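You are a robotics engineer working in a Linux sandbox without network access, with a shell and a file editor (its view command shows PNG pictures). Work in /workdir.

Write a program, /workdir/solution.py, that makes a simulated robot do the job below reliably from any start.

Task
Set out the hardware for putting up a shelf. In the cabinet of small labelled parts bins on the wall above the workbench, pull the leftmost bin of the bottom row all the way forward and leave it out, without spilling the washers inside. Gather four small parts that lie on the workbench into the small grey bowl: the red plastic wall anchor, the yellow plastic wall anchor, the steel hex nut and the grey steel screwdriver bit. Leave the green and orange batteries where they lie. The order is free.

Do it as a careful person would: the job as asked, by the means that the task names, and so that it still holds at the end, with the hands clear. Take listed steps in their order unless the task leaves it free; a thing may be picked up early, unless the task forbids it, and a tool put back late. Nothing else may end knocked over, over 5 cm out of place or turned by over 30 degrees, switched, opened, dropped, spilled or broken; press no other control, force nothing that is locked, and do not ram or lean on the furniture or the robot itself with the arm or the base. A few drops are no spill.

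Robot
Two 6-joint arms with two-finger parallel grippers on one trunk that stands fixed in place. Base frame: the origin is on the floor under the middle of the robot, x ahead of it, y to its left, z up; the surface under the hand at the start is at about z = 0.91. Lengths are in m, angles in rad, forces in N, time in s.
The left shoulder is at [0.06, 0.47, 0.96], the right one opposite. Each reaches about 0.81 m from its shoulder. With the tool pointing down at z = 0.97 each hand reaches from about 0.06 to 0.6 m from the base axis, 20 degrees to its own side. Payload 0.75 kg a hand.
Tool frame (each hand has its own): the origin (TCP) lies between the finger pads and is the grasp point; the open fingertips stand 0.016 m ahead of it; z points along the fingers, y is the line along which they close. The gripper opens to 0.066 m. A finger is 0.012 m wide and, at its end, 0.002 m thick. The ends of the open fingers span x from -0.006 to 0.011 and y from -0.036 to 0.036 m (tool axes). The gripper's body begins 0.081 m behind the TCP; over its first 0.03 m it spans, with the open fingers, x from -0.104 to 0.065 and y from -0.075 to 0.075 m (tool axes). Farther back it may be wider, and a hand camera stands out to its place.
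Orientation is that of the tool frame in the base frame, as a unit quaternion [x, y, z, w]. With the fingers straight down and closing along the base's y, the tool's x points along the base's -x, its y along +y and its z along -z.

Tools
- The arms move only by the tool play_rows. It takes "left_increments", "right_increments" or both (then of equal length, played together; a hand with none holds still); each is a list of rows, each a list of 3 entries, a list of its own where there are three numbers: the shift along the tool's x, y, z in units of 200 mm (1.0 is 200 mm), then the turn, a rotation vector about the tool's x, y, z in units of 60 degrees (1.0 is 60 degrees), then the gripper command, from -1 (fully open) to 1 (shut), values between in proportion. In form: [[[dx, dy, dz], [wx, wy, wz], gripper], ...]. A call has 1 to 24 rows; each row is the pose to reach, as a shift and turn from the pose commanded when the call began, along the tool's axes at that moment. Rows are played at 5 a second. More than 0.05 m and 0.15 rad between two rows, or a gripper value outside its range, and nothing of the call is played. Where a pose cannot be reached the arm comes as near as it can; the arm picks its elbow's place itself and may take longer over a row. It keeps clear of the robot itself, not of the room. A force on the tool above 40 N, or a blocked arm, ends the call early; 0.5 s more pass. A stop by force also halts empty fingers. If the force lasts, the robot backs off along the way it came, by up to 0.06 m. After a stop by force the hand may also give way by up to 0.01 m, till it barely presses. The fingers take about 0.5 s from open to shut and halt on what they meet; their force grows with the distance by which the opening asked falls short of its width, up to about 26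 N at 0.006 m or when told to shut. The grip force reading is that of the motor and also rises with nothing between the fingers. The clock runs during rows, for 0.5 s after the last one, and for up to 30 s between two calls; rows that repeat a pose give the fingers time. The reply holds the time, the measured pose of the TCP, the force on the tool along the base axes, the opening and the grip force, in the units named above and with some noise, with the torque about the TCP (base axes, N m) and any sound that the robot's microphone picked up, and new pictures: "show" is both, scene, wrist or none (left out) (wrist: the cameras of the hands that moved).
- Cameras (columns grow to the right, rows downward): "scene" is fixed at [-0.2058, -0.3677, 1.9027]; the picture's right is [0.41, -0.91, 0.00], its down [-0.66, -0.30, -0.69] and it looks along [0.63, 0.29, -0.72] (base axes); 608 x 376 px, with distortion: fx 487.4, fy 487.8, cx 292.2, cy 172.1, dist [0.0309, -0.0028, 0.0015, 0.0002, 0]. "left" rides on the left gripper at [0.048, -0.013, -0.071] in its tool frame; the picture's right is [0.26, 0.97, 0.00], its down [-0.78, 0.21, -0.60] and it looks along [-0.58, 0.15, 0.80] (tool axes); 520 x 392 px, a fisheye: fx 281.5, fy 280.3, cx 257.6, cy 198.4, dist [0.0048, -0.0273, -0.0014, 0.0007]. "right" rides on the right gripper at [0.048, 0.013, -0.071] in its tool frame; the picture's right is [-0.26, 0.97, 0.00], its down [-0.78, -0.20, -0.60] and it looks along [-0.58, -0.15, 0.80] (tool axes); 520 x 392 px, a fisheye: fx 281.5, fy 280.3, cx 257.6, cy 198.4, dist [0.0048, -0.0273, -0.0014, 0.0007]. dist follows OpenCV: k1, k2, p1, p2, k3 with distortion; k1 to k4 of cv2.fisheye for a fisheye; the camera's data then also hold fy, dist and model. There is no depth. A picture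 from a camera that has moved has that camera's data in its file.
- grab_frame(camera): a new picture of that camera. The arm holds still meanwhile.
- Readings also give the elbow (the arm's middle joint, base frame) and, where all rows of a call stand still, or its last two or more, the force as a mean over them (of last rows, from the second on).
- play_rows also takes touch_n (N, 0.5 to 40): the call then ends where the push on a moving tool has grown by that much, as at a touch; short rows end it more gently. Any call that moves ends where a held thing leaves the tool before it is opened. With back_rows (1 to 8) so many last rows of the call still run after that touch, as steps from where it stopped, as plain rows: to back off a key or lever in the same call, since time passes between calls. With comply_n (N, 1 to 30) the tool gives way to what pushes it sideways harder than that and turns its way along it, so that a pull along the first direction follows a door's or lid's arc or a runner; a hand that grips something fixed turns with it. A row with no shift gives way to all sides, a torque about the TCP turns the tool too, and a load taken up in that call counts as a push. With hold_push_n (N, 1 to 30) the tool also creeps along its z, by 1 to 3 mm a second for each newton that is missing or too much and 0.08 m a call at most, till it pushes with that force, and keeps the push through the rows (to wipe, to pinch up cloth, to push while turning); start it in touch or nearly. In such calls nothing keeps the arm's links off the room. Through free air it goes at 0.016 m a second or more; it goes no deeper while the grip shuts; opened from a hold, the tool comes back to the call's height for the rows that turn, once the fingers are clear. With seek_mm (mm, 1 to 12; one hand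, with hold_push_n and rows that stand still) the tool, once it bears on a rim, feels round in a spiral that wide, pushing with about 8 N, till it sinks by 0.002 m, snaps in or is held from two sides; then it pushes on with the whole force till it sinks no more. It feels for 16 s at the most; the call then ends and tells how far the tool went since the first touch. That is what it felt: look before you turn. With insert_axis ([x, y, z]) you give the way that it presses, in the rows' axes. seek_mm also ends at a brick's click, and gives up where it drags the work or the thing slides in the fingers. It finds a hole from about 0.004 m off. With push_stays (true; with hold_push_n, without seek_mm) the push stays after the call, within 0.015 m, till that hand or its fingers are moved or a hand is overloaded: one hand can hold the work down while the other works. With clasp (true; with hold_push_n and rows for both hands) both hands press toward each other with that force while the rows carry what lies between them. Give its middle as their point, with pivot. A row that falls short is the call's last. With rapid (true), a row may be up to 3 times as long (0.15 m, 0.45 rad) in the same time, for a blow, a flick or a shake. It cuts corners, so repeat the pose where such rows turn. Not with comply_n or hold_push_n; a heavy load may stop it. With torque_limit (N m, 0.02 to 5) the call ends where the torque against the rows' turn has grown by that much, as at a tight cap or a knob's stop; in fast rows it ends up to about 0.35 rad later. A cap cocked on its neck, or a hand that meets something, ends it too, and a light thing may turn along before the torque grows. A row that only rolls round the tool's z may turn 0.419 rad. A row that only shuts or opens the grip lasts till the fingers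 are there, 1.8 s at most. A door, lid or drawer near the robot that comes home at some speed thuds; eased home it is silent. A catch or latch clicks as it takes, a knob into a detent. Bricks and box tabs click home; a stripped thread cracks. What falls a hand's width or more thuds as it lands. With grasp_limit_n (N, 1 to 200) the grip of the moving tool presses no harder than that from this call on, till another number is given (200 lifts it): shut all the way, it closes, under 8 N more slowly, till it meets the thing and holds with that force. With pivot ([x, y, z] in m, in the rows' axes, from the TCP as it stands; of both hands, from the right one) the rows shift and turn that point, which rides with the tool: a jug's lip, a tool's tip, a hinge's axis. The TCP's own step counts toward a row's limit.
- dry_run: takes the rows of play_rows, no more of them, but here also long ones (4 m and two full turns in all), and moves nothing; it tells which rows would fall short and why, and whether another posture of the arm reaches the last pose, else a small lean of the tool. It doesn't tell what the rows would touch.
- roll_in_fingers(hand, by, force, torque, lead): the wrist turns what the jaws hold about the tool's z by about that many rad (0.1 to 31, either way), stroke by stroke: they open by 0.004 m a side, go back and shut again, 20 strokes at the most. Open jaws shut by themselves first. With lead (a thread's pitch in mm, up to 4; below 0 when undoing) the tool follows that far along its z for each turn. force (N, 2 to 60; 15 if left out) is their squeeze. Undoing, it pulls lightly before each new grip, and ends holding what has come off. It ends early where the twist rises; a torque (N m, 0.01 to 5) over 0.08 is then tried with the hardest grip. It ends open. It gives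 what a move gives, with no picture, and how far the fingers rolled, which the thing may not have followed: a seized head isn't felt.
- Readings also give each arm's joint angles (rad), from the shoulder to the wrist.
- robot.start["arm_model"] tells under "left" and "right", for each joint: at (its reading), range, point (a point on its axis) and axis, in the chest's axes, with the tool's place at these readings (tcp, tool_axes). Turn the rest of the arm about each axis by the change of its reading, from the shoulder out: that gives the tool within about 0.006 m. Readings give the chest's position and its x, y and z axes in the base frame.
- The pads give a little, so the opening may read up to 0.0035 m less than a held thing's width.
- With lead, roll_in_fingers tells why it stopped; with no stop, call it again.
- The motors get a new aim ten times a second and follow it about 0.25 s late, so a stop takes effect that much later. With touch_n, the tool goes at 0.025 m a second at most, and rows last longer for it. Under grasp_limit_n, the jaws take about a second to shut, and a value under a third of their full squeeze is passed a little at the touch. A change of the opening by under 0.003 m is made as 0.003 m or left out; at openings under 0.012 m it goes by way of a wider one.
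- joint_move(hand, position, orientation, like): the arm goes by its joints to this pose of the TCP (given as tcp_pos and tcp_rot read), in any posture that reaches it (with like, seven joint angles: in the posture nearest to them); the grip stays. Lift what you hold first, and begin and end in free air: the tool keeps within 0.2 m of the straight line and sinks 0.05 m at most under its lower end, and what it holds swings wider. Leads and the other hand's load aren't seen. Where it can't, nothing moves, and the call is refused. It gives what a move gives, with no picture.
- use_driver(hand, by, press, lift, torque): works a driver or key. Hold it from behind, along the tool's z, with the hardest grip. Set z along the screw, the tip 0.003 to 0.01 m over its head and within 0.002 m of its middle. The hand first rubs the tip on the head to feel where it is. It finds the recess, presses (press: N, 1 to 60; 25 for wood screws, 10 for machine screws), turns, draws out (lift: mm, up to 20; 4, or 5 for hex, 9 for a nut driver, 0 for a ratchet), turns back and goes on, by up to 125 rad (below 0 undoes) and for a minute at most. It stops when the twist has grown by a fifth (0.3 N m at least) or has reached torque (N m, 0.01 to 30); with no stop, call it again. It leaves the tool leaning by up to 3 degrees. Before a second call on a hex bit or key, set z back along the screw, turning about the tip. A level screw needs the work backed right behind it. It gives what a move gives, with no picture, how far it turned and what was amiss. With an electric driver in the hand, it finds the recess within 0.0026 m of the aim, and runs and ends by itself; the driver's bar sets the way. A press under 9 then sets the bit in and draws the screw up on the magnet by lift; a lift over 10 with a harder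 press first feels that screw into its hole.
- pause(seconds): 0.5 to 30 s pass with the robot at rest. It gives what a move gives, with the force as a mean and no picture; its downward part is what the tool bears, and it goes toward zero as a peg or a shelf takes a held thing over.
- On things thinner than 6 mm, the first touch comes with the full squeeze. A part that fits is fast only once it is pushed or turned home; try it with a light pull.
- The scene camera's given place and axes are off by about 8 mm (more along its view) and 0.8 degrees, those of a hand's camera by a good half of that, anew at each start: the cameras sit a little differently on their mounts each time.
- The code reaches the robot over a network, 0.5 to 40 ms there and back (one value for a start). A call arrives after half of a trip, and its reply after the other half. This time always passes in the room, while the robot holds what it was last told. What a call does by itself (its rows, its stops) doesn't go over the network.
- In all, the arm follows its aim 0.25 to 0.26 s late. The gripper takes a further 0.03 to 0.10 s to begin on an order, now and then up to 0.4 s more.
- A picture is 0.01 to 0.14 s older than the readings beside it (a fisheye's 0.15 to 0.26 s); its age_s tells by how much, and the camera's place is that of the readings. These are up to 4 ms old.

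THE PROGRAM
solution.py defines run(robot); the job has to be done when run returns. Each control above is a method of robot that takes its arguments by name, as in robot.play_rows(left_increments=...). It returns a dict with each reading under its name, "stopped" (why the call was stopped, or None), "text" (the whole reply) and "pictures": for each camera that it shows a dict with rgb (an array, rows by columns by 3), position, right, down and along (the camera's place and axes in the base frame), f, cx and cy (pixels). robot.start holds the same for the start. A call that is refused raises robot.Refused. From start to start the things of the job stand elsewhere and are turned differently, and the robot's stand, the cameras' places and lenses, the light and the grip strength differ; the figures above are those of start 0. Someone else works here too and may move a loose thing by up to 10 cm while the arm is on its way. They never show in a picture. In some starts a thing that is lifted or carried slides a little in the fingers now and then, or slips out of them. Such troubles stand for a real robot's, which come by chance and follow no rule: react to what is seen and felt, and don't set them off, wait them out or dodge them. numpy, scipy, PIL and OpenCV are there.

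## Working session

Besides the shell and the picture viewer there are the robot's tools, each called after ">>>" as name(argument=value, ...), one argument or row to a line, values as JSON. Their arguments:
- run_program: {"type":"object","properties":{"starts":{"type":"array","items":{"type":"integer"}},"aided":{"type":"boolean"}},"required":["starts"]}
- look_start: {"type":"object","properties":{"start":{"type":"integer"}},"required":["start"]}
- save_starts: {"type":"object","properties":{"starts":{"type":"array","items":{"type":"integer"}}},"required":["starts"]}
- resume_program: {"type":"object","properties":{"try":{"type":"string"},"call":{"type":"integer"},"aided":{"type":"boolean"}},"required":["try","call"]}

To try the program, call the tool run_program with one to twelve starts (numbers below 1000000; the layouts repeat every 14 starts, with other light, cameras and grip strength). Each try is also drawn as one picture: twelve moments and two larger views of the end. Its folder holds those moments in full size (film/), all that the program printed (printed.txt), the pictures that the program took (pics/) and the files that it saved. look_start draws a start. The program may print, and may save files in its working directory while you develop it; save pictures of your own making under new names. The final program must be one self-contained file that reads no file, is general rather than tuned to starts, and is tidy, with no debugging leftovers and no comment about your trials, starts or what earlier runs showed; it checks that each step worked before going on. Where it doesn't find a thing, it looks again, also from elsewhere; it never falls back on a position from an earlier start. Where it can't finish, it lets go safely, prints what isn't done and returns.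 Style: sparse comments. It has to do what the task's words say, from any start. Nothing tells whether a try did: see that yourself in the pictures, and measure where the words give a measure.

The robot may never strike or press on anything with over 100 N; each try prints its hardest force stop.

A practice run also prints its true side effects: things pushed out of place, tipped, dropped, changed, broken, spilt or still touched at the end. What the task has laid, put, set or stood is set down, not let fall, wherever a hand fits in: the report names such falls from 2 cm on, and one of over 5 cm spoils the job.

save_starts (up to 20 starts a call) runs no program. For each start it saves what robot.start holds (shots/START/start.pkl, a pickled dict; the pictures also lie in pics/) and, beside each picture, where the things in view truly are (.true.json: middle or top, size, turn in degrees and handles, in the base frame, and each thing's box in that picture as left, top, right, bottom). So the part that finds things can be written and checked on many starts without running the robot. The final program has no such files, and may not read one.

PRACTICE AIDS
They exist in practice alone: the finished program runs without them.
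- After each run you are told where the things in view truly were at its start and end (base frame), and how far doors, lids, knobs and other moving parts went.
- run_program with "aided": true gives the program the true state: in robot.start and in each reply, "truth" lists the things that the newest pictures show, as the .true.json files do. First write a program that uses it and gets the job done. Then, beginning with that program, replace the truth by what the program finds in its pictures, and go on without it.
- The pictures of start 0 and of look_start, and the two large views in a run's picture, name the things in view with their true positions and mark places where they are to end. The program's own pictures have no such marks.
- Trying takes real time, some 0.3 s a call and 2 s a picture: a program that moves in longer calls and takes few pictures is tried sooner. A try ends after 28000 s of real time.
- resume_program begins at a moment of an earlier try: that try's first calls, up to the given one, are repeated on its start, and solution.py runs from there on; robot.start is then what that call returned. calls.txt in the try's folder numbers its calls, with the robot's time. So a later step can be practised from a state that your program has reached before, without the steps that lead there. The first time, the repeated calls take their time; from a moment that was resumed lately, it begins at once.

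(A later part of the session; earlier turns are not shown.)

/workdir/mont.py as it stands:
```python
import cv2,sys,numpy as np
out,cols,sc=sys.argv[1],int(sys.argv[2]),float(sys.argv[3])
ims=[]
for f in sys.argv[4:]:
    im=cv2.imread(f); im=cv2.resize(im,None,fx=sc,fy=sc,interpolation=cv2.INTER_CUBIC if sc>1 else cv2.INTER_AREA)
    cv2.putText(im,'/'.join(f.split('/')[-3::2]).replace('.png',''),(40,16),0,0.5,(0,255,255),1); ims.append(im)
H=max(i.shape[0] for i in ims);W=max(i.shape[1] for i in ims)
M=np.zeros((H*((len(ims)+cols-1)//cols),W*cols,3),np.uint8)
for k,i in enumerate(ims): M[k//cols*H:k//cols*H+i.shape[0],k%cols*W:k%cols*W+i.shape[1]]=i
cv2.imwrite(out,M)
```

View /workdir/v/a.png

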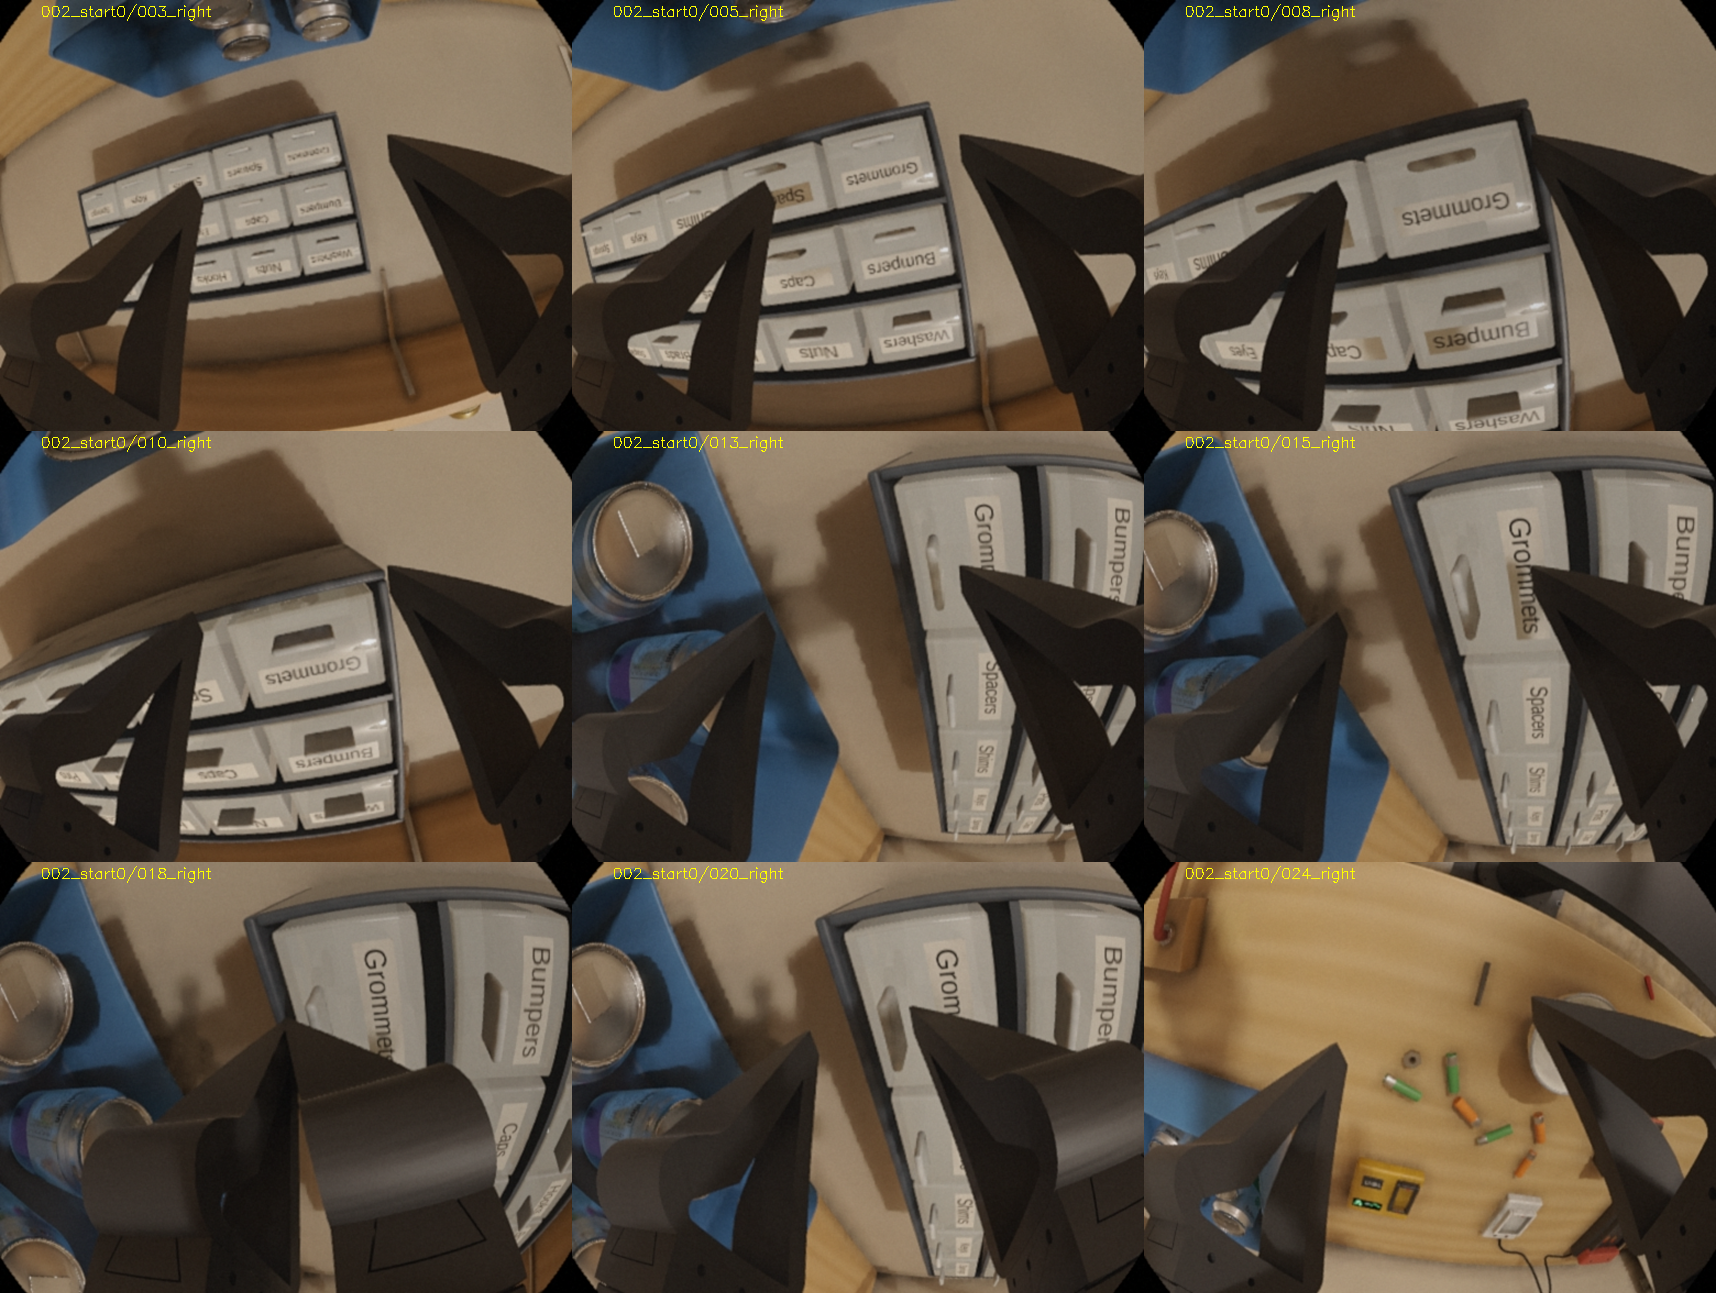

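```bash
cd /workdir; P=runs/002_start0/pics; python3 mont.py v/a.png 2 1.5 $P/026_right.png $P/029_right.png $P/016_scene.png $P/030_scene.png; cat $P/029_right.json; ls runs/002_start0/film
```

```text
{"position": [0.3167, -0.1817, 1.128], "right": [0.2521, 0.9651, -0.0706], "down": [0.8695, -0.1938, 0.4543], "along": [0.4248, -0.1759, -0.8881], "f": 281.5, "cx": 257.6, "cy": 198.4, "fy": 280.3, "dist": [0.0048, -0.0273, -0.0014, 0.0007], "model": "fisheye", "age_s": 0.179}00_0s.png
01_6s.png
02_6s.png
03_8s.png
04_12s.png
05_12s.png
06_20s.png
07_20s.png
08_27s.png
09_27s.png
10_27s.png
11_27s.png
```

View /workdir/v/a.png

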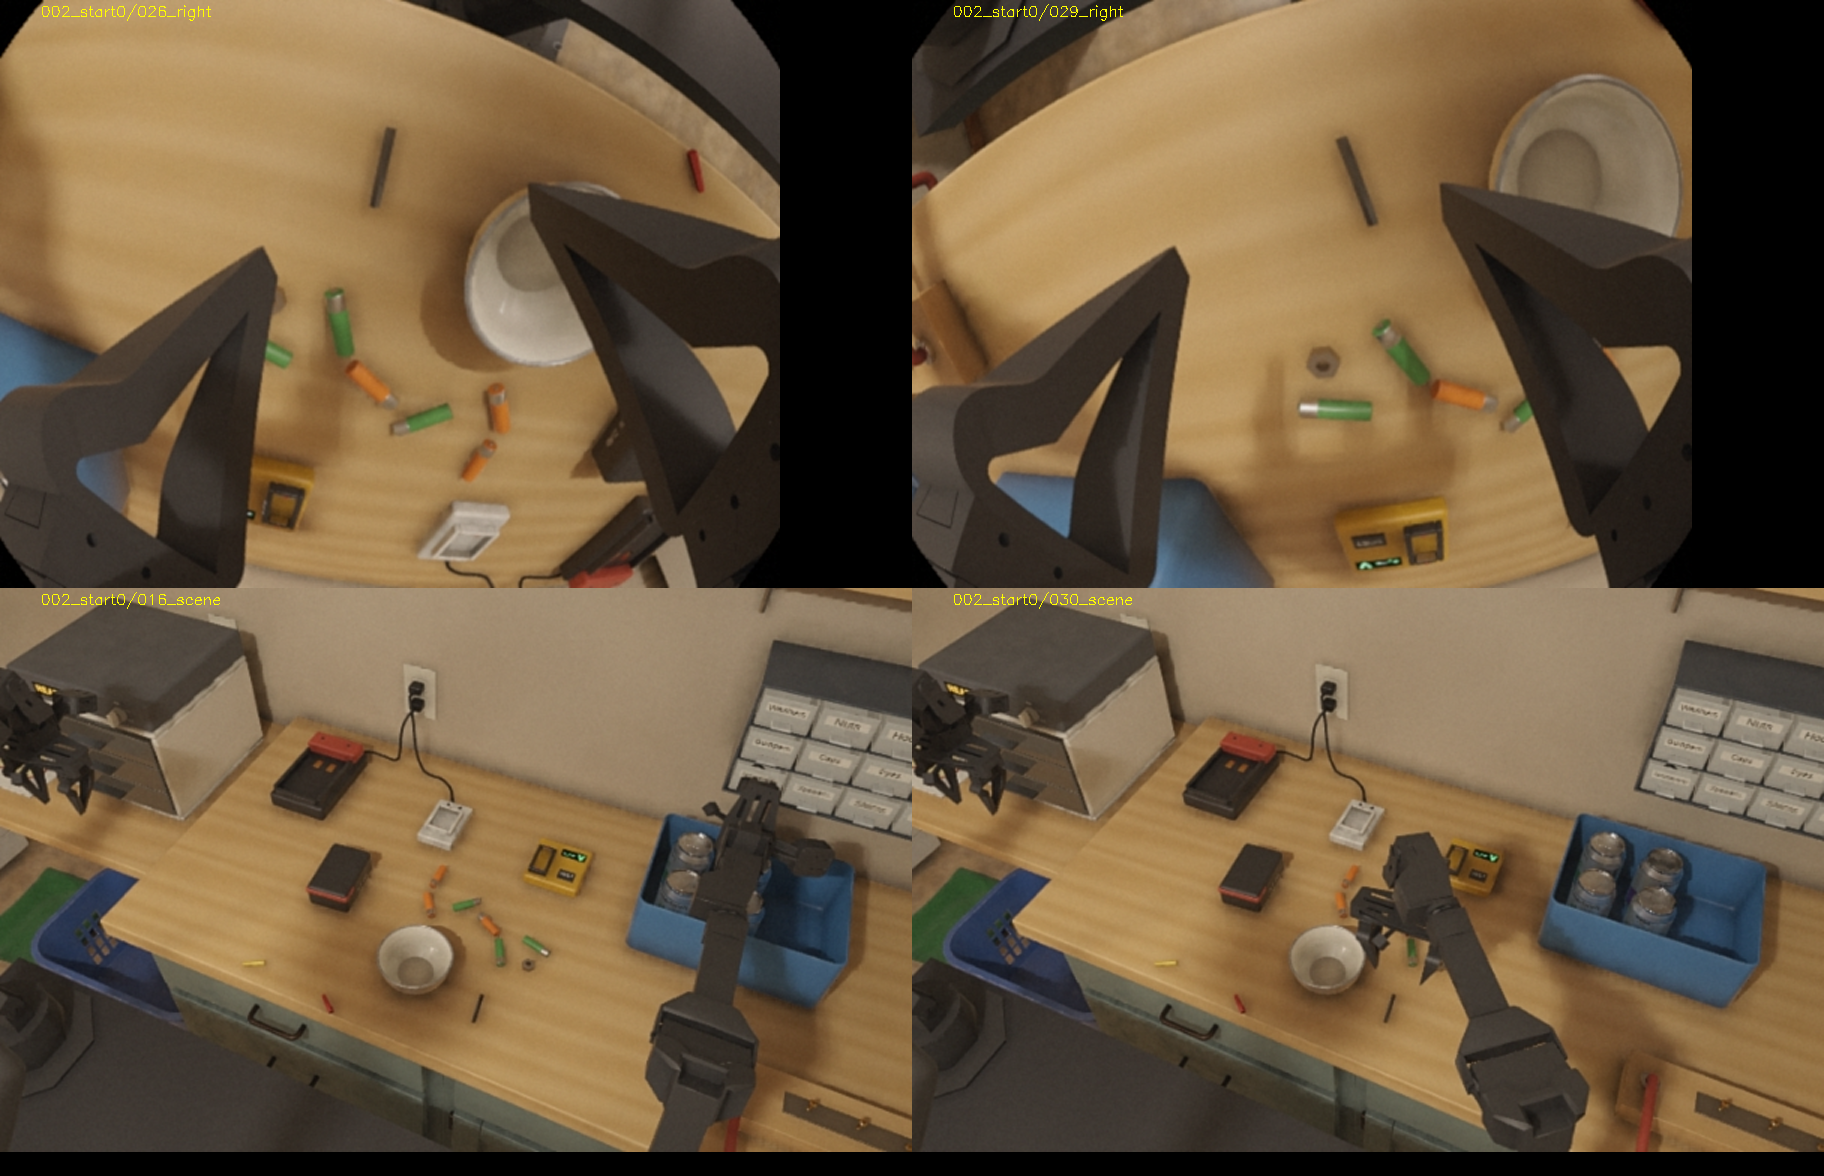

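View /workdir/runs/002_start0/film.png

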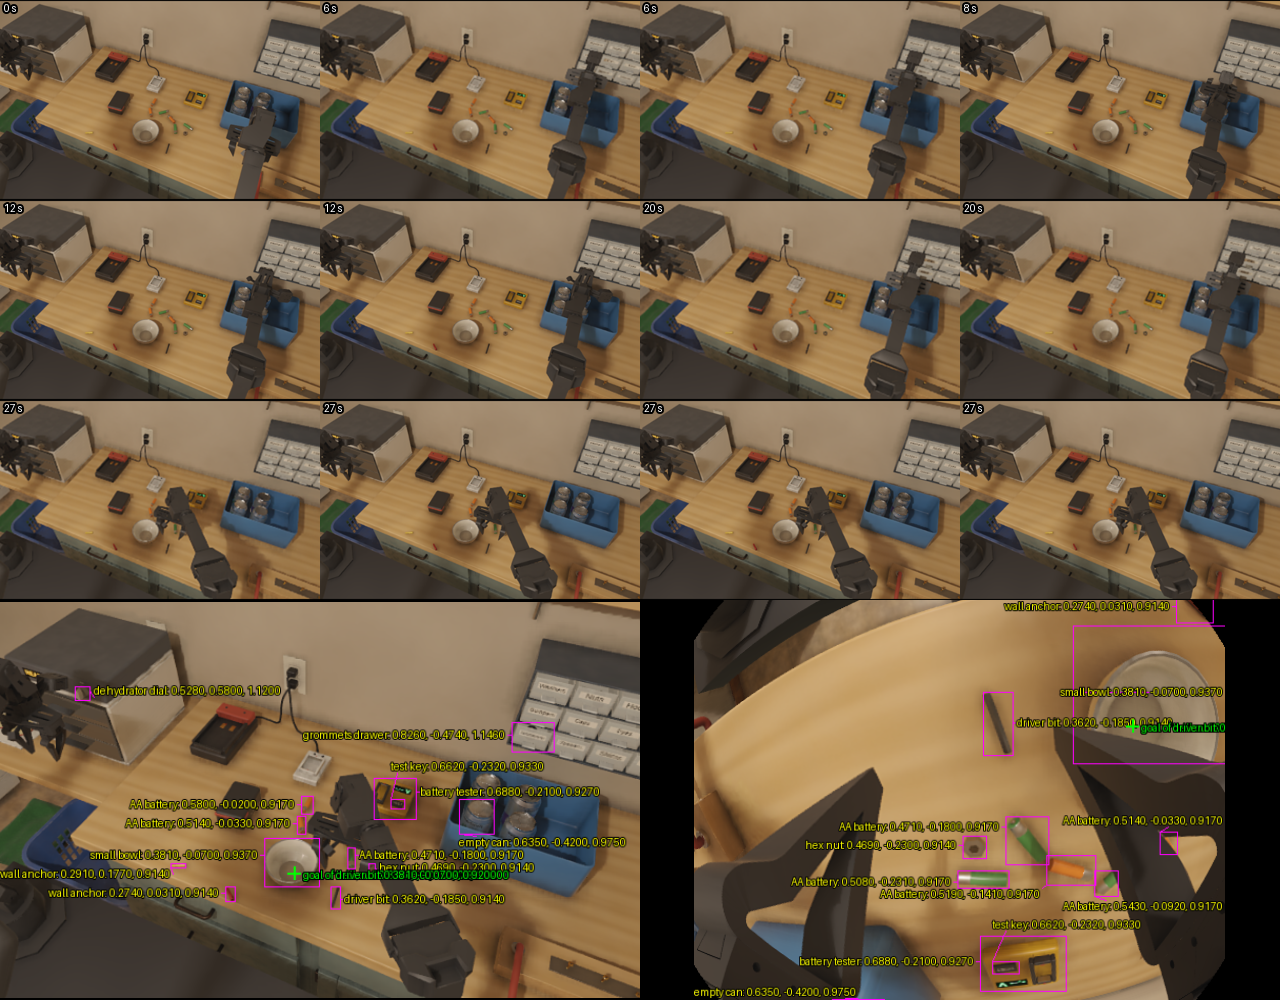

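```bash
cd /workdir; cat > dev/lib0.py <<'E'
import pickle
import numpy as np
import cv2
from scipy.spatial.transform import Rotation as Rot
np.set_printoptions(precision=4, suppress=True, linewidth=200)

SH = {'left': np.array([0.06, 0.47, 0.96]), 'right': np.array([0.06, -0.47, 0.96])}
DOWN = np.diag([-1.0, 1.0, -1.0])
def Rz(a): return Rot.from_rotvec([0, 0, a]).as_matrix()
def Ry(a): return Rot.from_rotvec([0, a, 0]).as_matrix()
def Rx(a): return Rot.from_rotvec([a, 0, 0]).as_matrix()
def wrap(a, p=2*np.pi): return (a + p/2) % p - p/2
def ori(az, tilt, yaw=None):
    yaw = az if yaw is None else yaw
    return Rz(az) @ Ry(-tilt) @ Rz(yaw - az) @ DOWN
def azim(h, p): return np.arctan2(p[1]-SH[h][1], p[0]-SH[h][0])
def reach(h, p, R): return np.linalg.norm(p - 0.2*R[:,2] - SH[h])

class Bot:
    def __init__(s, robot):
        s.r = robot
        s.last = robot.start
        s.grip = {h: -1.0 for h in SH}
        s.log = []
        s.tgt = {h: s.pose(h) for h in SH}
    def pose(s, h):
        return np.array(s.last[h + '_tcp_pos']), Rot.from_quat(s.last[h + '_tcp_rot']).as_matrix()
    def rep(s, h, tag=''):
        p, R = s.pose(h); c, C = s.tgt[h]
        print(tag, 't=%.1f' % s.last['time_s'], p, 'e', ((p - c) * 1000).round(1), np.degrees(Rot.from_matrix(R @ C.T).as_rotvec()).round(1),
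              'F', s.last[h + '_contact_force'], 'op', s.last[h + '_opening'], s.last[h + '_grip_force'], s.last['stopped'] or '')
    def rows(s, h, p, R, step, rstep, hold):
        p0, R0 = s.pose(h)
        d = R0.T @ (p - p0)
        rv = Rot.from_matrix(R0.T @ R).as_rotvec()
        n = min(24 - hold, max(1, int(np.ceil(max(np.linalg.norm(d) / step, np.linalg.norm(rv) / rstep)))))
        return [[(d * min(k, n) / n / 0.2).tolist(), (rv * min(k, n) / n / (np.pi / 3)).tolist(), s.grip[h]] for k in range(1, n + 1 + hold)]
    def move(s, h, p=None, R=None, width=None, step=0.04, rstep=0.13, hold=0, fix=0, **kw):
        p0, R0 = s.pose(h)
        p = p0 if p is None else np.array(p, float)
        R = R0 if R is None else R
        if width is not None: s.grip[h] = float(1 - 2 * width / 0.066)
        s.tgt[h] = (p, R)
        s.last = s.r.play_rows(**{h + '_increments': s.rows(h, p, R, step, rstep, hold)}, **kw)
        for _ in range(fix):
            if s.last['stopped'] or np.linalg.norm(s.pose(h)[0] - p) < 0.0012: break
            s.rep(h, '   fix')
            s.last = s.r.play_rows(**{h + '_increments': s.rows(h, p, R, step, rstep, 0)})
        return s.last
    def snap(s, cam, tag=''):
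        r = s.r.grab_frame(camera=cam)
        s.log.append(dict(tag=tag, cam=cam, pic=r['pictures'][cam], truth=r.get('truth'), last={k: v for k, v in s.last.items() if k != 'pictures'}))
        return r
    def save(s):
        pickle.dump(s.log, open('log.pkl', 'wb'))
E
cat > dev/e2.py <<'E'
def run(robot):
    b = Bot(robot)
    try:
        job(b, robot)
    finally:
        b.save()

def job(b, robot):
    T = robot.start['truth']
    parts = [t for t in T if t['name'] in ('wall anchor', 'hex nut', 'driver bit')]
    bowl = np.array([t for t in T if t['name'] == 'small bowl'][0]['centre'])
    hd = np.array([t for t in T if t['name'] == 'grommets drawer'][0]['handles'][0])
    home = {h: b.pose(h) for h in SH}
    for h, sg in (('right', -1), ('left', 1)):
        for xy in ((0.33, 0.33), (0.33, 0.17)):
            p = np.array([xy[0], sg * xy[1], 1.13])
            b.move(h, p, ori(0, 0), hold=1); b.rep(h, 'survey'); b.snap(h, 'survey')
        for t in parts:
            c = np.array(t['centre'])
            if (c[1] < -0.02) != (h == 'right'): continue
            az = azim(h, c)
            yaw = az + wrap(np.radians(t['yaw'] + 90) - az, np.pi)
            if t['name'] == 'hex nut': yaw = 0.0
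            R = ori(az, 0, yaw)
            print('==', t['name'], c, np.degrees([az, yaw]))
            b.move(h, [c[0], c[1], 1.03], R, width=0.066, hold=1); b.rep(h, 'hover'); b.snap(h, 'hover ' + t['name'])
            b.move(h, [c[0], c[1], 0.96], R, width=0.036, step=0.02, fix=3); b.rep(h, 'low'); b.snap(h, 'low ' + t['name'])
            b.move(h, [c[0], c[1], 0.945], R, step=0.005); b.rep(h, 'lower')
            r = b.move(h, [c[0], c[1], 0.912], R, step=0.003, touch_n=4); b.rep(h, 'touch'); b.snap(h, 'touch ' + t['name'])
            if t is parts[0]: print(r['text'][:300])
            b.move(h, width=0, hold=3); b.rep(h, 'shut'); b.snap(h, 'shut ' + t['name'])
            b.move(h, [c[0], c[1], 1.01], R, step=0.02); b.rep(h, 'lift')
            az = azim(h, bowl)
            q = np.array([bowl[0], bowl[1], 0.945])
            tilt = next(a for a in np.radians(np.arange(0, 60, 2)) if reach(h, q + [0, 0, 0.06], ori(az, a)) < 0.59)
            R = ori(az, tilt)
            b.move(h, q + [0, 0, 0.06], R, step=0.03, fix=2); b.rep(h, 'bowl %.0f' % np.degrees(tilt)); b.snap(h, 'bowl')
            b.move(h, q, R, step=0.01); b.rep(h, 'in')
            b.move(h, width=0.028, hold=3); b.rep(h, 'open'); b.snap(h, 'open')
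            b.move(h, q + [0, 0, 0.08], R, step=0.02); b.rep(h, 'out'); b.snap(h, 'out')
        b.move(h, *home[h], width=0.066)
    h = 'right'
    R = ori(0, np.radians(60))
    b.move(h, [0.55, -0.47, 1.2], R, hold=1); b.rep(h); b.snap(h, 'cab')
    b.move(h, hd + [-0.09, 0, 0.03], R, hold=1); b.rep(h); b.snap(h, 'cab')
    b.move(h, hd + [-0.04, 0, 0.006], R, width=0.05, fix=3, step=0.02); b.rep(h); b.snap(h, 'cab')
    b.move(h, hd + [-0.009, 0, 0.006], R, fix=3, step=0.005); b.rep(h); b.snap(h, 'cab')
    b.move(h, width=0, hold=3); b.rep(h, 'shut'); b.snap(h, 'cab shut')
    p0 = b.pose(h)[0]
    for k in range(12):
        p, Rm = b.pose(h)
        b.move(h, [p[0] - 0.01, p0[1], p0[2]], R, step=0.004); b.rep(h, 'pull')
    b.snap(h, 'cab out')
    b.move(h, b.pose(h)[0] + [0.004, 0, 0], width=0.05, hold=3); b.rep(h, 'open')
    b.move(h, b.pose(h)[0] + [-0.06, 0, 0.02], step=0.01); b.snap(h, 'cab out')
    b.move(h, *home[h], width=0.066); b.snap('scene')
E
cat dev/lib0.py dev/e2.py > solution.py
```

```text
(no output)
```

>>> run_program(
  starts=[0],
  aided=true,
)

```text
start 0: the program ran to its end; ended at 134 s after 131 calls; force stops 3, the hardest at 40 N; side effects: none; picture: runs/003_start0/film.png
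truly, at the start (base frame, m): grommets drawer middle [0.826, -0.474, 1.146], slid to 0.0 (shut 0.0, open 0.09); wall anchor middle [0.274, 0.031, 0.914], turned 142.0 degrees; small bowl middle [0.381, -0.07, 0.937], turned -175.0 degrees; wall anchor middle [0.291, 0.177, 0.914], turned -153.0 degrees; hex nut middle [0.469, -0.23, 0.914], turned -4.0 degrees; driver bit middle [0.362, -0.185, 0.914], turned -83.0 degrees; dehydrator dial middle [0.528, 0.58, 1.12], turned to 0.0 degrees (shut 0.0, open 120.0); middle bracket screw head middle [0.38, -0.71, 0.97], turned to 0.0 degrees (shut 0.0, open 360.0); empty can middle [0.635, -0.51, 0.975], turned 30.0 degrees; empty can middle [0.635, -0.42, 0.975], turned -110.0 degrees; AA battery middle [0.508, -0.231, 0.917], turned -16.0 degrees; AA battery middle [0.471, -0.18, 0.917], turned -66.0 degrees; top drying tray middle [0.642, 0.68, 1.029], slid to 0.0 (shut 0.0, open 0.2); recycling crate middle [0.68, -0.51, 0.97], turned -90.0 degrees; middle drying tray middle [0.642, 0.68, 0.967], slid to 0.0 (shut 0.0, open 0.2)
truly, at the end (base frame, m): grommets drawer middle [0.736, -0.474, 1.146], slid to 0.09 (shut 0.0, open 0.09); wall anchor middle [0.404, -0.08, 0.921], turned 158.0 degrees; small bowl middle [0.382, -0.07, 0.937], turned -175.0 degrees; wall anchor middle [0.394, -0.081, 0.926], turned 167.0 degrees; hex nut middle [0.396, -0.061, 0.921], turned 48.0 degrees; driver bit middle [0.394, -0.063, 0.928], turned -38.0 degrees; dehydrator dial middle [0.528, 0.58, 1.12], turned to 0.0 degrees (shut 0.0, open 120.0); empty can middle [0.635, -0.51, 0.975], turned 30.0 degrees; empty can middle [0.635, -0.42, 0.975], turned -110.0 degrees; AA battery middle [0.508, -0.231, 0.917], turned -16.0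 degrees; AA battery middle [0.471, -0.18, 0.917], turned -66.0 degrees; top drying tray middle [0.642, 0.68, 1.029], slid to 0.0 (shut 0.0, open 0.2); recycling crate middle [0.68, -0.51, 0.97], turned -90.0 degrees; middle drying tray middle [0.642, 0.68, 0.967], slid to 0.0 (shut 0.0, open 0.2); flat washer middle [0.739, -0.474, 1.134], turned -180.0 degrees; spare drill battery middle [0.495, 0.13, 0.934], turned -85.0 degrees
truly, parts that move: grommets drawer slides from 0 (shut) to 90 (open) mm: 0 at the start, 0 to 90 on the way, 90 at the end; dehydrator dial turns from 0 (shut) to 120 (open) degrees: 0 at the start, 0 to 0 on the way, 0 at the end; middle bracket screw head turns from 0 (shut) to 360 (open) degrees: 0 at the start, 0 to 0 on the way, 0 at the end; top drying tray slides from 0 (shut) to 200 (open) mm: 0 at the start, 0 to 0 on the way, 0 at the end; middle drying tray slides from 0 (shut) to 200 (open) mm: 0 at the start, 0 to 0 on the way, 0 at the end; test key slides from 0 (shut) to 2 (open) mm: -0 at the start, -0 to -0 on the way, -0 at the end; left bracket screw head turns from 0 (shut) to 360 (open) degrees: 0 at the start, 0 to 0 on the way, 0 at the end; left bracket screw slides from 0 (shut) to 16 (open) mm: 0 at the start, 0 to 0 on the way, 0 at the end
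4, 0.2, 8.3] op 0.0499 0.1 
   fix t=109.0 [ 0.7437 -0.4724  1.1587] e [-4.3  1.6 10.7] [-0.1 -0.5  0.5] F [-31.5, 0.9, -14.8] op 0.0499 0.0 
   fix t=110.2 [ 0.7476 -0.4742  1.1543] e [-0.4 -0.2  6.3] [-0.2 -0.8  0.1] F [1.1, -0.5, 6.7] op 0.0499 0.0 
   fix t=111.1 [ 0.749  -0.4752  1.1478] e [ 1.  -1.2 -0.2] [-0.  -0.3 -0.4] F [7.0, -0.4, 7.6] op 0.0499 0.1 
 t=111.8 [ 0.7481 -0.4737  1.1436] e [ 0.1  0.3 -4.4] [ 0.2  0.7 -0. ] F [-27.3, 1.3, -12.1] op 0.0499 0.1 
shut t=113.6 [ 0.7481 -0.4749  1.143 ] e [ 0.  -1.2 -0.6] [-0.1  0.  -0.1] F [-28.7, -1.4, -6.1] op 0.0262 26.1 
pull t=114.8 [ 0.7412 -0.475   1.1425] e [ 3.1 -0.1 -0.5] [ 0.1 -0.  -0.1] F [26.6, 0.6, 16.9] op 0.0262 26.7 
pull t=115.9 [ 0.7313 -0.4753  1.1426] e [ 0.1 -0.4 -0.4] [ 0.1 -0.1 -0.1] F [25.8, -1.5, 15.0] op 0.0262 26.3 
pull t=117.1 [ 0.7205 -0.4753  1.1425] e [-0.8 -0.4 -0.5] [ 0.2 -0.2 -0. ] F [24.6, 0.6, 13.8] op 0.0262 26.0 
pull t=118.2 [ 0.7123 -0.4752  1.1426] e [ 1.8 -0.3 -0.4] [ 0.1 -0.   0.1] F [23.1, 0.7, 12.4] op 0.0262 25.8 
pull t=119.3 [ 0.7019 -0.4751  1.1426] e [-0.4 -0.2 -0.4] [0.1 0.2 0.1] F [21.7, 0.2, 13.3] op 0.0262 26.1 
pull t=120.5 [ 0.6932 -0.4752  1.1424] e [ 1.3 -0.3 -0.6] [0.1 0.3 0.1] F [21.7, -1.2, 12.5] op 0.0262 26.5 
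pull t=121.6 [ 0.6826 -0.475   1.1426] e [-0.6 -0.1 -0.4] [-0.1  0.1 -0.3] F [20.5, -3.6, 12.9] op 0.0262 26.8 
pull t=122.7 [ 0.6721 -0.4753  1.1425] e [-0.5 -0.4 -0.5] [0.  0.2 0. ] F [19.2, -0.2, 12.2] op 0.0262 25.9 
pull t=123.9 [ 0.6618 -0.4751  1.1422] e [-0.3 -0.2 -0.8] [-0.1 -0.3 -0.1] F [19.7, -1.5, 10.5] op 0.0262 26.5 
pull t=125.4 [ 0.6569 -0.4754  1.1425] e [ 5.1 -0.5 -0.5] [-0.2 -0.8  0. ] F [1.2, 1.5, -2.7] op 0.0262 25.9 stopped in row 3 (right hand): the force on the tool passed its limit at 40 N (the readings are from after the stop); the commanded pose is now the measured one
pull t=126.8 [ 0.6568 -0.4753  1.1425] e [ 9.9 -0.4 -0.5] [-0.1 -1.3  0.1] F [3.4, 0.7, -1.1] op 0.0262 25.4 stopped in row 3 (right hand): the force on the tool passed its limit at 40 N (the readings are from after the stop); the commanded pose is now the measured one
pull t=128.1 [ 0.6568 -0.4753  1.1425] e [10.  -0.4 -0.5] [-0.1 -1.3  0.1] F [5.6, 1.1, 0.9] op 0.0262 26.1 stopped in row 3 (right hand): the force on the tool passed its limit at 40 N (the readings are from after the stop); the commanded pose is now the measured one
open t=129.5 [ 0.6576 -0.475   1.1455] e [-3.2  0.3  3. ] [ 0.2 -0.4 -0. ] F [-18.2, 1.3, -7.7] op 0.0503 0.1
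```

```bash
cd /workdir; cat runs/003*/printed.txt | head -90
```

```text
survey t=1.6 [ 0.3273 -0.3326  1.1285] e [-2.7 -2.6 -1.5] [-0.5  0.3  0.1] F [-10.0, -6.5, -9.2] op 0.066 0.0 
survey t=3.3 [ 0.3345 -0.1675  1.131 ] e [4.5 2.5 1. ] [ 0.  -0.7 -0.3] F [-11.7, -14.9, -14.9] op 0.066 0.0 
== hex nut [ 0.469 -0.23   0.914] [30.4043  0.    ]
hover t=5.1 [ 0.4645 -0.2288  1.0307] e [-4.5  1.2  0.7] [-0.2  0.6  0.2] F [-19.2, -10.8, -7.2] op 0.066 0.0 
   fix t=6.5 [ 0.4713 -0.2285  0.9632] e [2.3 1.5 3.2] [ 0.3 -0.5  0.1] F [3.0, 2.6, 6.2] op 0.036 0.1 
   fix t=7.2 [ 0.471  -0.2298  0.9603] e [2.  0.2 0.3] [ 0.2 -0.2  0.1] F [3.6, 1.5, 6.0] op 0.036 0.1 
   fix t=8.0 [ 0.4702 -0.2303  0.9589] e [ 1.2 -0.3 -1.1] [ 0.   0.1 -0.3] F [4.2, 2.1, 5.4] op 0.036 0.1 
low t=8.7 [ 0.4689 -0.2311  0.9567] e [-0.1 -1.1 -3.3] [-0.2  0.5 -0.1] F [7.4, 2.4, 5.7] op 0.036 0.0 
lower t=9.9 [ 0.4695 -0.2307  0.9487] e [ 0.5 -0.7  3.7] [ 0.2 -0.2  0. ] F [3.9, 2.1, 7.2] op 0.036 0.1 
touch t=12.5 [ 0.4681 -0.2291  0.9258] e [-0.9  0.9 13.8] [ 0.2 -0.3  0.3] F [-0.8, -0.1, 0.1] op 0.036 0.1 stopped in row 11 (right hand): the force on the tool changed by as much as was asked; the commanded pose now lies on the row's line, as far along as the tool got
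shut t=14.1 [ 0.4655 -0.2306  0.9263] e [-2.6 -1.5  0.5] [-0.5  0.8  0. ] F [-11.3, -6.9, -0.7] op 0.0181 25.8 
lift t=15.7 [ 0.469  -0.2293  0.9921] e [  0.    0.7 -17.9] [-1.1  1.8  0. ] F [-0.6, 0.4, -9.2] op 0.0181 25.9 
   fix t=17.6 [ 0.3797 -0.0742  1.0274] e [-1.3 -4.2 22.4] [ 0.9 -2.2 -0.6] F [-15.6, -19.3, -10.4] op 0.0181 26.1 
bowl 0 t=18.4 [ 0.3805 -0.0693  1.0051] e [-0.5  0.7  0.1] [-0.2 -0.2  0.4] F [-14.0, -16.3, -5.9] op 0.0181 26.2 
in t=20.4 [ 0.3844 -0.0668  0.9481] e [3.4 3.2 3.1] [ 0.3 -0.3  0.2] F [2.8, 4.7, 6.5] op 0.0181 26.5 
open t=22.1 [ 0.3841 -0.067   0.9461] e [-0.3 -0.2 -2. ] [-0.1 -0.2 -0. ] F [9.3, 11.8, 5.1] op 0.0281 0.1 
out t=23.5 [ 0.3798 -0.0701  1.0202] e [-1.2 -0.1 -4.8] [-0.2  0.5  0.1] F [-16.3, -19.3, -10.0] op 0.0281 0.0 
== driver bit [ 0.362 -0.185  0.914] [43.3411  7.    ]
hover t=25.5 [ 0.3619 -0.1833  1.0198] e [ -0.1   1.7 -10.2] [-0.9  1.  -0. ] F [14.6, 14.1, 4.9] op 0.066 0.0 
   fix t=26.7 [ 0.3648 -0.1846  0.9705] e [ 2.8  0.4 10.5] [ 0.9 -0.9 -0. ] F [6.6, 6.6, 5.3] op 0.036 0.1 
   fix t=27.4 [ 0.3633 -0.1857  0.9662] e [ 1.3 -0.7  6.2] [ 0.6 -0.7 -0.3] F [1.9, 1.5, 7.3] op 0.036 0.1 
   fix t=28.1 [ 0.3618 -0.1863  0.9594] e [-0.2 -1.3 -0.6] [ 0.1 -0.1 -0.1] F [2.5, 1.1, 6.6] op 0.036 0.2 
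low t=28.9 [ 0.3604 -0.1852  0.9562] e [-1.6 -0.2 -3.8] [-0.2  0.3  0.1] F [-8.4, -9.8, -1.3] op 0.036 0.0 
lower t=30.2 [ 0.3628 -0.1822  0.9479] e [0.8 2.8 2.9] [-0.1  0.1  0.2] F [3.5, 1.8, 6.5] op 0.036 0.0 
touch t=33.0 [ 0.3616 -0.1829  0.9256] e [-0.4  2.1 13.6] [ 0.  -0.1  0.2] F [3.2, 4.3, 1.9] op 0.0357 0.0 stopped in row 11 (right hand): the force on the tool changed by as much as was asked; the commanded pose now lies on the row's line, as far along as the tool got
shut t=34.5 [ 0.3605 -0.1836  0.9255] e [-1.1 -0.7 -0.1] [-0.1  0.3 -0.1] F [-4.5, -2.8, 0.1] op 0.0053 26.2 
lift t=36.1 [ 0.3616 -0.1846  0.9974] e [ -0.4   0.4 -12.6] [-1.4  1.6 -0.1] F [0.2, 0.3, -9.5] op 0.0053 26.1 
   fix t=37.8 [ 0.3819 -0.0737  1.0226] e [ 0.9 -3.7 17.6] [ 1.2 -1.6 -0.4] F [-15.3, -19.8, -9.4] op 0.0053 26.5 
   fix t=38.6 [ 0.3817 -0.0706  1.0074] e [ 0.7 -0.6  2.4] [-0.1 -0.4  0. ] F [-11.0, -15.1, -4.0] op 0.0053 25.4 
bowl 0 t=39.3 [ 0.3807 -0.0694  1.0046] e [-0.3  0.6 -0.4] [-0.2 -0.1  0.2] F [-4.9, -6.3, 0.7] op 0.0053 26.2 
in t=41.1 [ 0.3807 -0.0671  0.9492] e [-0.3  2.9  4.2] [0.4 0.  0.2] F [3.0, 4.0, 6.1] op 0.0053 26.0 
open t=43.0 [ 0.3808 -0.0669  0.9477] e [ 0.1  0.2 -1.5] [ 0.  -0.1 -0. ] F [7.5, 8.8, 2.3] op 0.0282 0.0 
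out t=44.6 [ 0.3799 -0.0701  1.0202] e [-1.1 -0.1 -4.8] [-0.   0.4  0.1] F [-17.4, -21.8, -10.8] op 0.0282 0.0 
survey t=48.9 [0.3281 0.3322 1.1299] e [-1.9  2.2 -0.1] [0.3 0.  0. ] F [-8.9, 6.2, -7.3] op 0.066 0.0 
survey t=50.7 [0.3327 0.1692 1.1334] e [ 2.7 -0.8  3.4] [ 0.3 -0.2  0. ] F [-11.7, 13.5, -12.8] op 0.066 0.0 
== wall anchor [0.274 0.031 0.914] [ -64.0121 -128.    ]
hover t=55.2 [0.2743 0.0301 1.0245] e [ 0.3 -0.9 -5.5] [ 0.3 -0.   0.4] F [-8.1, 17.4, -6.3] op 0.066 0.0 
   fix t=56.5 [0.2751 0.0286 0.9648] e [ 1.1 -2.4  4.8] [-0.4 -0.5 -0.2] F [1.1, -1.7, 5.8] op 0.036 0.0 
   fix t=57.4 [0.2726 0.0306 0.9585] e [-1.4 -0.4 -1.5] [-0.1  0.1 -0.2] F [0.6, -2.1, 5.9] op 0.036 0.1 
   fix t=58.1 [0.2726 0.0306 0.9584] e [-1.4 -0.4 -1.6] [-0.1  0.1 -0.2] F [-3.5, 7.4, -0.2] op 0.036 0.2 
low t=58.9 [0.2739 0.0316 0.9583] e [-0.1  0.6 -1.7] [ 0.   0.3 -0.2] F [-3.5, 4.3, -0.6] op 0.036 0.1 
lower t=60.0 [0.2756 0.0313 0.9509] e [1.6 0.3 5.9] [ 0.2 -0.2  0.3] F [0.8, -2.4, 5.5] op 0.036 0.1 
touch t=62.8 [0.2756 0.0312 0.926 ] e [ 1.6  0.2 14. ] [-0.1 -0.3  0.4] F [-1.2, 5.0, -2.8] op 0.0362 0.4 stopped in row 11 (left hand): the force on the tool changed by as much as was asked; the commanded pose now lies on the row's line, as far along as the tool got
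time_s: 62.8
left_tcp_pos: [0.2756, 0.0312, 0.926]
left_tcp_rot: [0.897, 0.441, 0.002, 0.002]
left_contact_force: [-1.2, 5.0, -2.8]
left_ft_torque: [-0.33, -0.25, -0.01]
left_opening: 0.0362
left_grip_force: 0.4
left_joint angles: [1.117, 0.501, 0.0, 1.302, -0.005, 1.335, -1.11]
left_elbow: [0.1458,
shut t=64.3 [0.2752 0.032  0.929 ] e [-0.4  0.8  3. ] [ 0.6  0.1 -0.2] F [-6.4, 14.6, 0.3] op 0.0061 26.1 
lift t=65.9 [0.274  0.0307 0.9911] e [  0.   -0.3 -18.9] [1.8 1.  0.1] F [-0.2, 0.7, -7.1] op 0.0061 25.4 
   fix t=68.4 [ 0.378  -0.0661  1.028 ] e [-3.   3.9 23. ] [-1.4 -0.3 -1. ] F [-10.8, 17.0, -5.1] op 0.0061 26.0 
   fix t=69.2 [ 0.3835 -0.0696  1.0107] e [2.5 0.4 5.7] [-1.  -0.8  0.8] F [3.0, -2.1, 6.0] op 0.0061 25.8 
bowl 26 t=69.9 [ 0.3825 -0.07    0.9993] e [ 1.5  0.  -5.7] [0.6 0.  0.1] F [-13.8, 24.3, -7.4] op 0.0061 26.0 
in t=71.7 [ 0.3814 -0.0749  0.9494] e [ 0.4 -4.9  4.4] [-0.4 -0.1 -0.1] F [9.6, -16.0, 12.1] op 0.0061 26.1 
open t=73.2 [ 0.3785 -0.0769  0.9496] e [-2.9 -2.   0.2] [-0.2 -0.  -0.2] F [9.4, -18.3, 10.9] op 0.0279 0.0 
out t=74.6 [ 0.3798 -0.0678  1.0207] e [-1.2  2.2 -4.3] [ 0.2  0.5 -0.2] F [-15.2, 23.6, -9.5] op 0.0281 0.0 
== wall anchor [0.291 0.177 0.914] [-51.7479 -63.    ]
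hover t=76.8 [0.2934 0.1723 1.0254] e [ 2.4 -4.7 -4.6] [0.9 0.5 0.2] F [10.0, -12.3, 1.7] op 0.066 0.1 
   fix t=78.1 [0.2902 0.1788 0.9673] e [-0.8  1.8  7.3] [-0.4 -0.4  0.1] F [1.7, -4.6, 4.7] op 0.036 0.0 
   fix t=78.9 [0.291  0.1779 0.9636] e [0.  0.9 3.6] [-0.5 -0.6  0.1] F [-0.7, -0.4, 5.9] op 0.036 0.1 
   fix t=79.6 [0.2912 0.1774 0.9587] e [ 0.2  0.4 -1.3] [-0.4  0.1  0.1] F [-1.3, 0.5, 3.5] op 0.036 0.1 
low t=80.3 [0.2908 0.1781 0.9569] e [-0.2  1.1 -3.1] [ 0.1  0.5 -0. ] F [-7.4, 10.6, -3.4] op 0.036 0.0 
lower t=81.5 [0.2921 0.1747 0.95  ] e [ 1.1 -2.3  5. ] [-0.1 -0.2  0.1] F [1.5, -1.4, 6.6] op 0.036 0.0 
touch t=84.1 [0.2896 0.1776 0.9262] e [-1.4  0.6 14.2] [0.2 0.1 0.1] F [-3.2, 5.7, -3.1] op 0.036 0.1 stopped in row 10 (left hand): the force on the tool changed by as much as was asked; the commanded pose now lies on the row's line, as far along as the tool got
shut t=85.7 [0.2901 0.1786 0.927 ] e [0.5 1.  0.8] [ 0.4 -0.1 -0. ] F [-4.3, 8.2, 0.4] op 0.0061 26.0 
lift t=87.3 [0.2905 0.1768 0.9985] e [ -0.5  -0.2 -11.5] [ 1.2  0.9 -0.2] F [1.0, -0.5, -7.0] op 0.0061 26.3 
   fix t=89.6 [ 0.378  -0.0676  1.021 ] e [-3.   2.4 16. ] [-0.7 -0.6  0. ] F [-11.5, 20.9, -5.6] op 0.0061 26.1 
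   fix t=90.6 [ 0.3814 -0.0725  1.006 ] e [ 0.4 -2.5  1. ] [-0.2 -0.3  0.1] F [-4.8, 6.7, 0.6] op 0.0061 26.5 
bowl 26 t=91.3 [ 0.3817 -0.0716  1.0012] e [ 0.7 -1.6 -3.8] [ 0.1 -0.   0.1] F [6.3, -11.2, 6.8] op 0.0061 26.2 
in t=93.1 [ 0.3831 -0.0712  0.9491] e [ 2.1 -1.2  4.1] [-0.2  0.  -0.5] F [9.4, -19.3, 10.2] op 0.0061 26.1 
open t=94.6 [ 0.3808 -0.0727  0.9499] e [-2.3 -1.5  0.8] [-0.3  0.1 -0.4] F [5.5, -12.1, 7.0] op 0.0278 0.0 
out t=96.2 [ 0.3819 -0.0659  1.0249] e [ 0.9  4.1 -0.1] [0.2 0.2 0.4] F [-14.1, 24.4, -9.5] op 0.0281 0.1 
 t=102.1 [ 0.5471 -0.4703  1.2047] e [-2.9 -0.3  4.7] [ 0. -0.  0.] F [-0.3, -1.1, 6.1] op 0.066 0.1 
 t=103.7 [ 0.671  -0.471   1.1649] e [ 4.   3.  -7.1] [0.1 0.3 0.2] F [-21.2, 0.2, -10.6] op 0.066 0.0 
   fix t=104.8 [ 0.7151 -0.4757  1.1467] e [-1.9 -1.7 -1.3] [ 0.1  0.3 -0.1] F [-25.3, 0.1, -11.3] op 0.0499 0.0 
   fix t=105.6 [ 0.7178 -0.4761  1.1496] e [ 0.8 -2.1  1.6] [-0.   0.3 -0.4] F [-26.6, -0.4, -12.9] op 0.0499 0.1 
   fix t=106.3 [ 0.7189 -0.4749  1.1461] e [ 1.9 -0.9 -1.9] [ 0.2 -0.  -0. ] F [11.7, 0.1, 7.9] op 0.0499 0.1 
 t=107.0 [ 0.7191 -0.473   1.1391] e [ 2.1  1.  -8.9] [-0.1  0.4  0.1] F [19.4, 0.2, 8.3] op 0.0499 0.1 
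   fix t=109.0 [ 0.7437 -0.4724  1.1587] e [-4.3  1.6 10.7] [-0.1 -0.5  0.5] F [-31.5, 0.9, -14.8] op 0.0499 0.0 
   fix t=110.2 [ 0.7476 -0.4742  1.1543] e [-0.4 -0.2  6.3] [-0.2 -0.8  0.1] F [1.1, -0.5, 6.7] op 0.0499 0.0 
   fix t=111.1 [ 0.749  -0.4752  1.1478] e [ 1.  -1.2 -0.2] [-0.  -0.3 -0.4] F [7.0, -0.4, 7.6] op 0.0499 0.1 
 t=111.8 [ 0.7481 -0.4737  1.1436] e [ 0.1  0.3 -4.4] [ 0.2  0.7 -0. ] F [-27.3, 1.3, -12.1] op 0.0499 0.1 
shut t=113.6 [ 0.7481 -0.4749  1.143 ] e [ 0.  -1.2 -0.6] [-0.1  0.  -0.1] F [-28.7, -1.4, -6.1] op 0.0262 26.1 
pull t=114.8 [ 0.7412 -0.475   1.1425] e [ 3.1 -0.1 -0.5] [ 0.1 -0.  -0.1] F [26.6, 0.6, 16.9] op 0.0262 26.7 
pull t=115.9 [ 0.7313 -0.4753  1.1426] e [ 0.1 -0.4 -0.4] [ 0.1 -0.1 -0.1] F [25.8, -1.5, 15.0] op 0.0262 26.3 
pull t=117.1 [ 0.7205 -0.4753  1.1425] e [-0.8 -0.4 -0.5] [ 0.2 -0.2 -0. ] F [24.6, 0.6, 13.8] op 0.0262 26.0 
```

```bash
cd /workdir; cat > showlog.py <<'E'
import pickle,sys,cv2,numpy as np,glob
run=glob.glob(f'runs/{sys.argv[1]}*')[0]
L=pickle.load(open(run+'/log.pkl','rb'))
if len(sys.argv)==2:
    print([(i,l['tag']) for i,l in enumerate(L)]); sys.exit()
cols,sc=int(sys.argv[2]),float(sys.argv[3])
ims=[]
for i in map(int,sys.argv[4:]):
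    im=cv2.resize(L[i]['pic']['rgb'][:,:,::-1].copy(),None,fx=sc,fy=sc,interpolation=cv2.INTER_CUBIC if sc>1 else cv2.INTER_AREA)
    cv2.putText(im,f"{i} {L[i]['tag']}",(40,16),0,0.5,(0,255,255),1); ims.append(im)
H=max(i.shape[0] for i in ims);W=max(i.shape[1] for i in ims)
M=np.zeros((H*((len(ims)+cols-1)//cols),W*cols,3),np.uint8)
for k,i in enumerate(ims): M[k//cols*H:k//cols*H+i.shape[0],k%cols*W:k%cols*W+i.shape[1]]=i
cv2.imwrite('v/a.png',M)
E
python3 showlog.py 003; python3 showlog.py 003 4 0.9 0 2 3 4 5 6 7 8 10 11 17 19 20 21 23 31
```

```text
[(0, 'survey'), (1, 'survey'), (2, 'hover hex nut'), (3, 'low hex nut'), (4, 'touch hex nut'), (5, 'shut hex nut'), (6, 'bowl'), (7, 'open'), (8, 'out'), (9, 'hover driver bit'), (10, 'low driver bit'), (11, 'touch driver bit'), (12, 'shut driver bit'), (13, 'bowl'), (14, 'open'), (15, 'out'), (16, 'survey'), (17, 'survey'), (18, 'hover wall anchor'), (19, 'low wall anchor'), (20, 'touch wall anchor'), (21, 'shut wall anchor'), (22, 'bowl'), (23, 'open'), (24, 'out'), (25, 'hover wall anchor'), (26, 'low wall anchor'), (27, 'touch wall anchor'), (28, 'shut wall anchor'), (29, 'bowl'), (30, 'open'), (31, 'out'), (32, 'cab'), (33, 'cab'), (34, 'cab'), (35, 'cab'), (36, 'cab shut'), (37, 'cab out'), (38, 'cab out'), (39, '')]
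```

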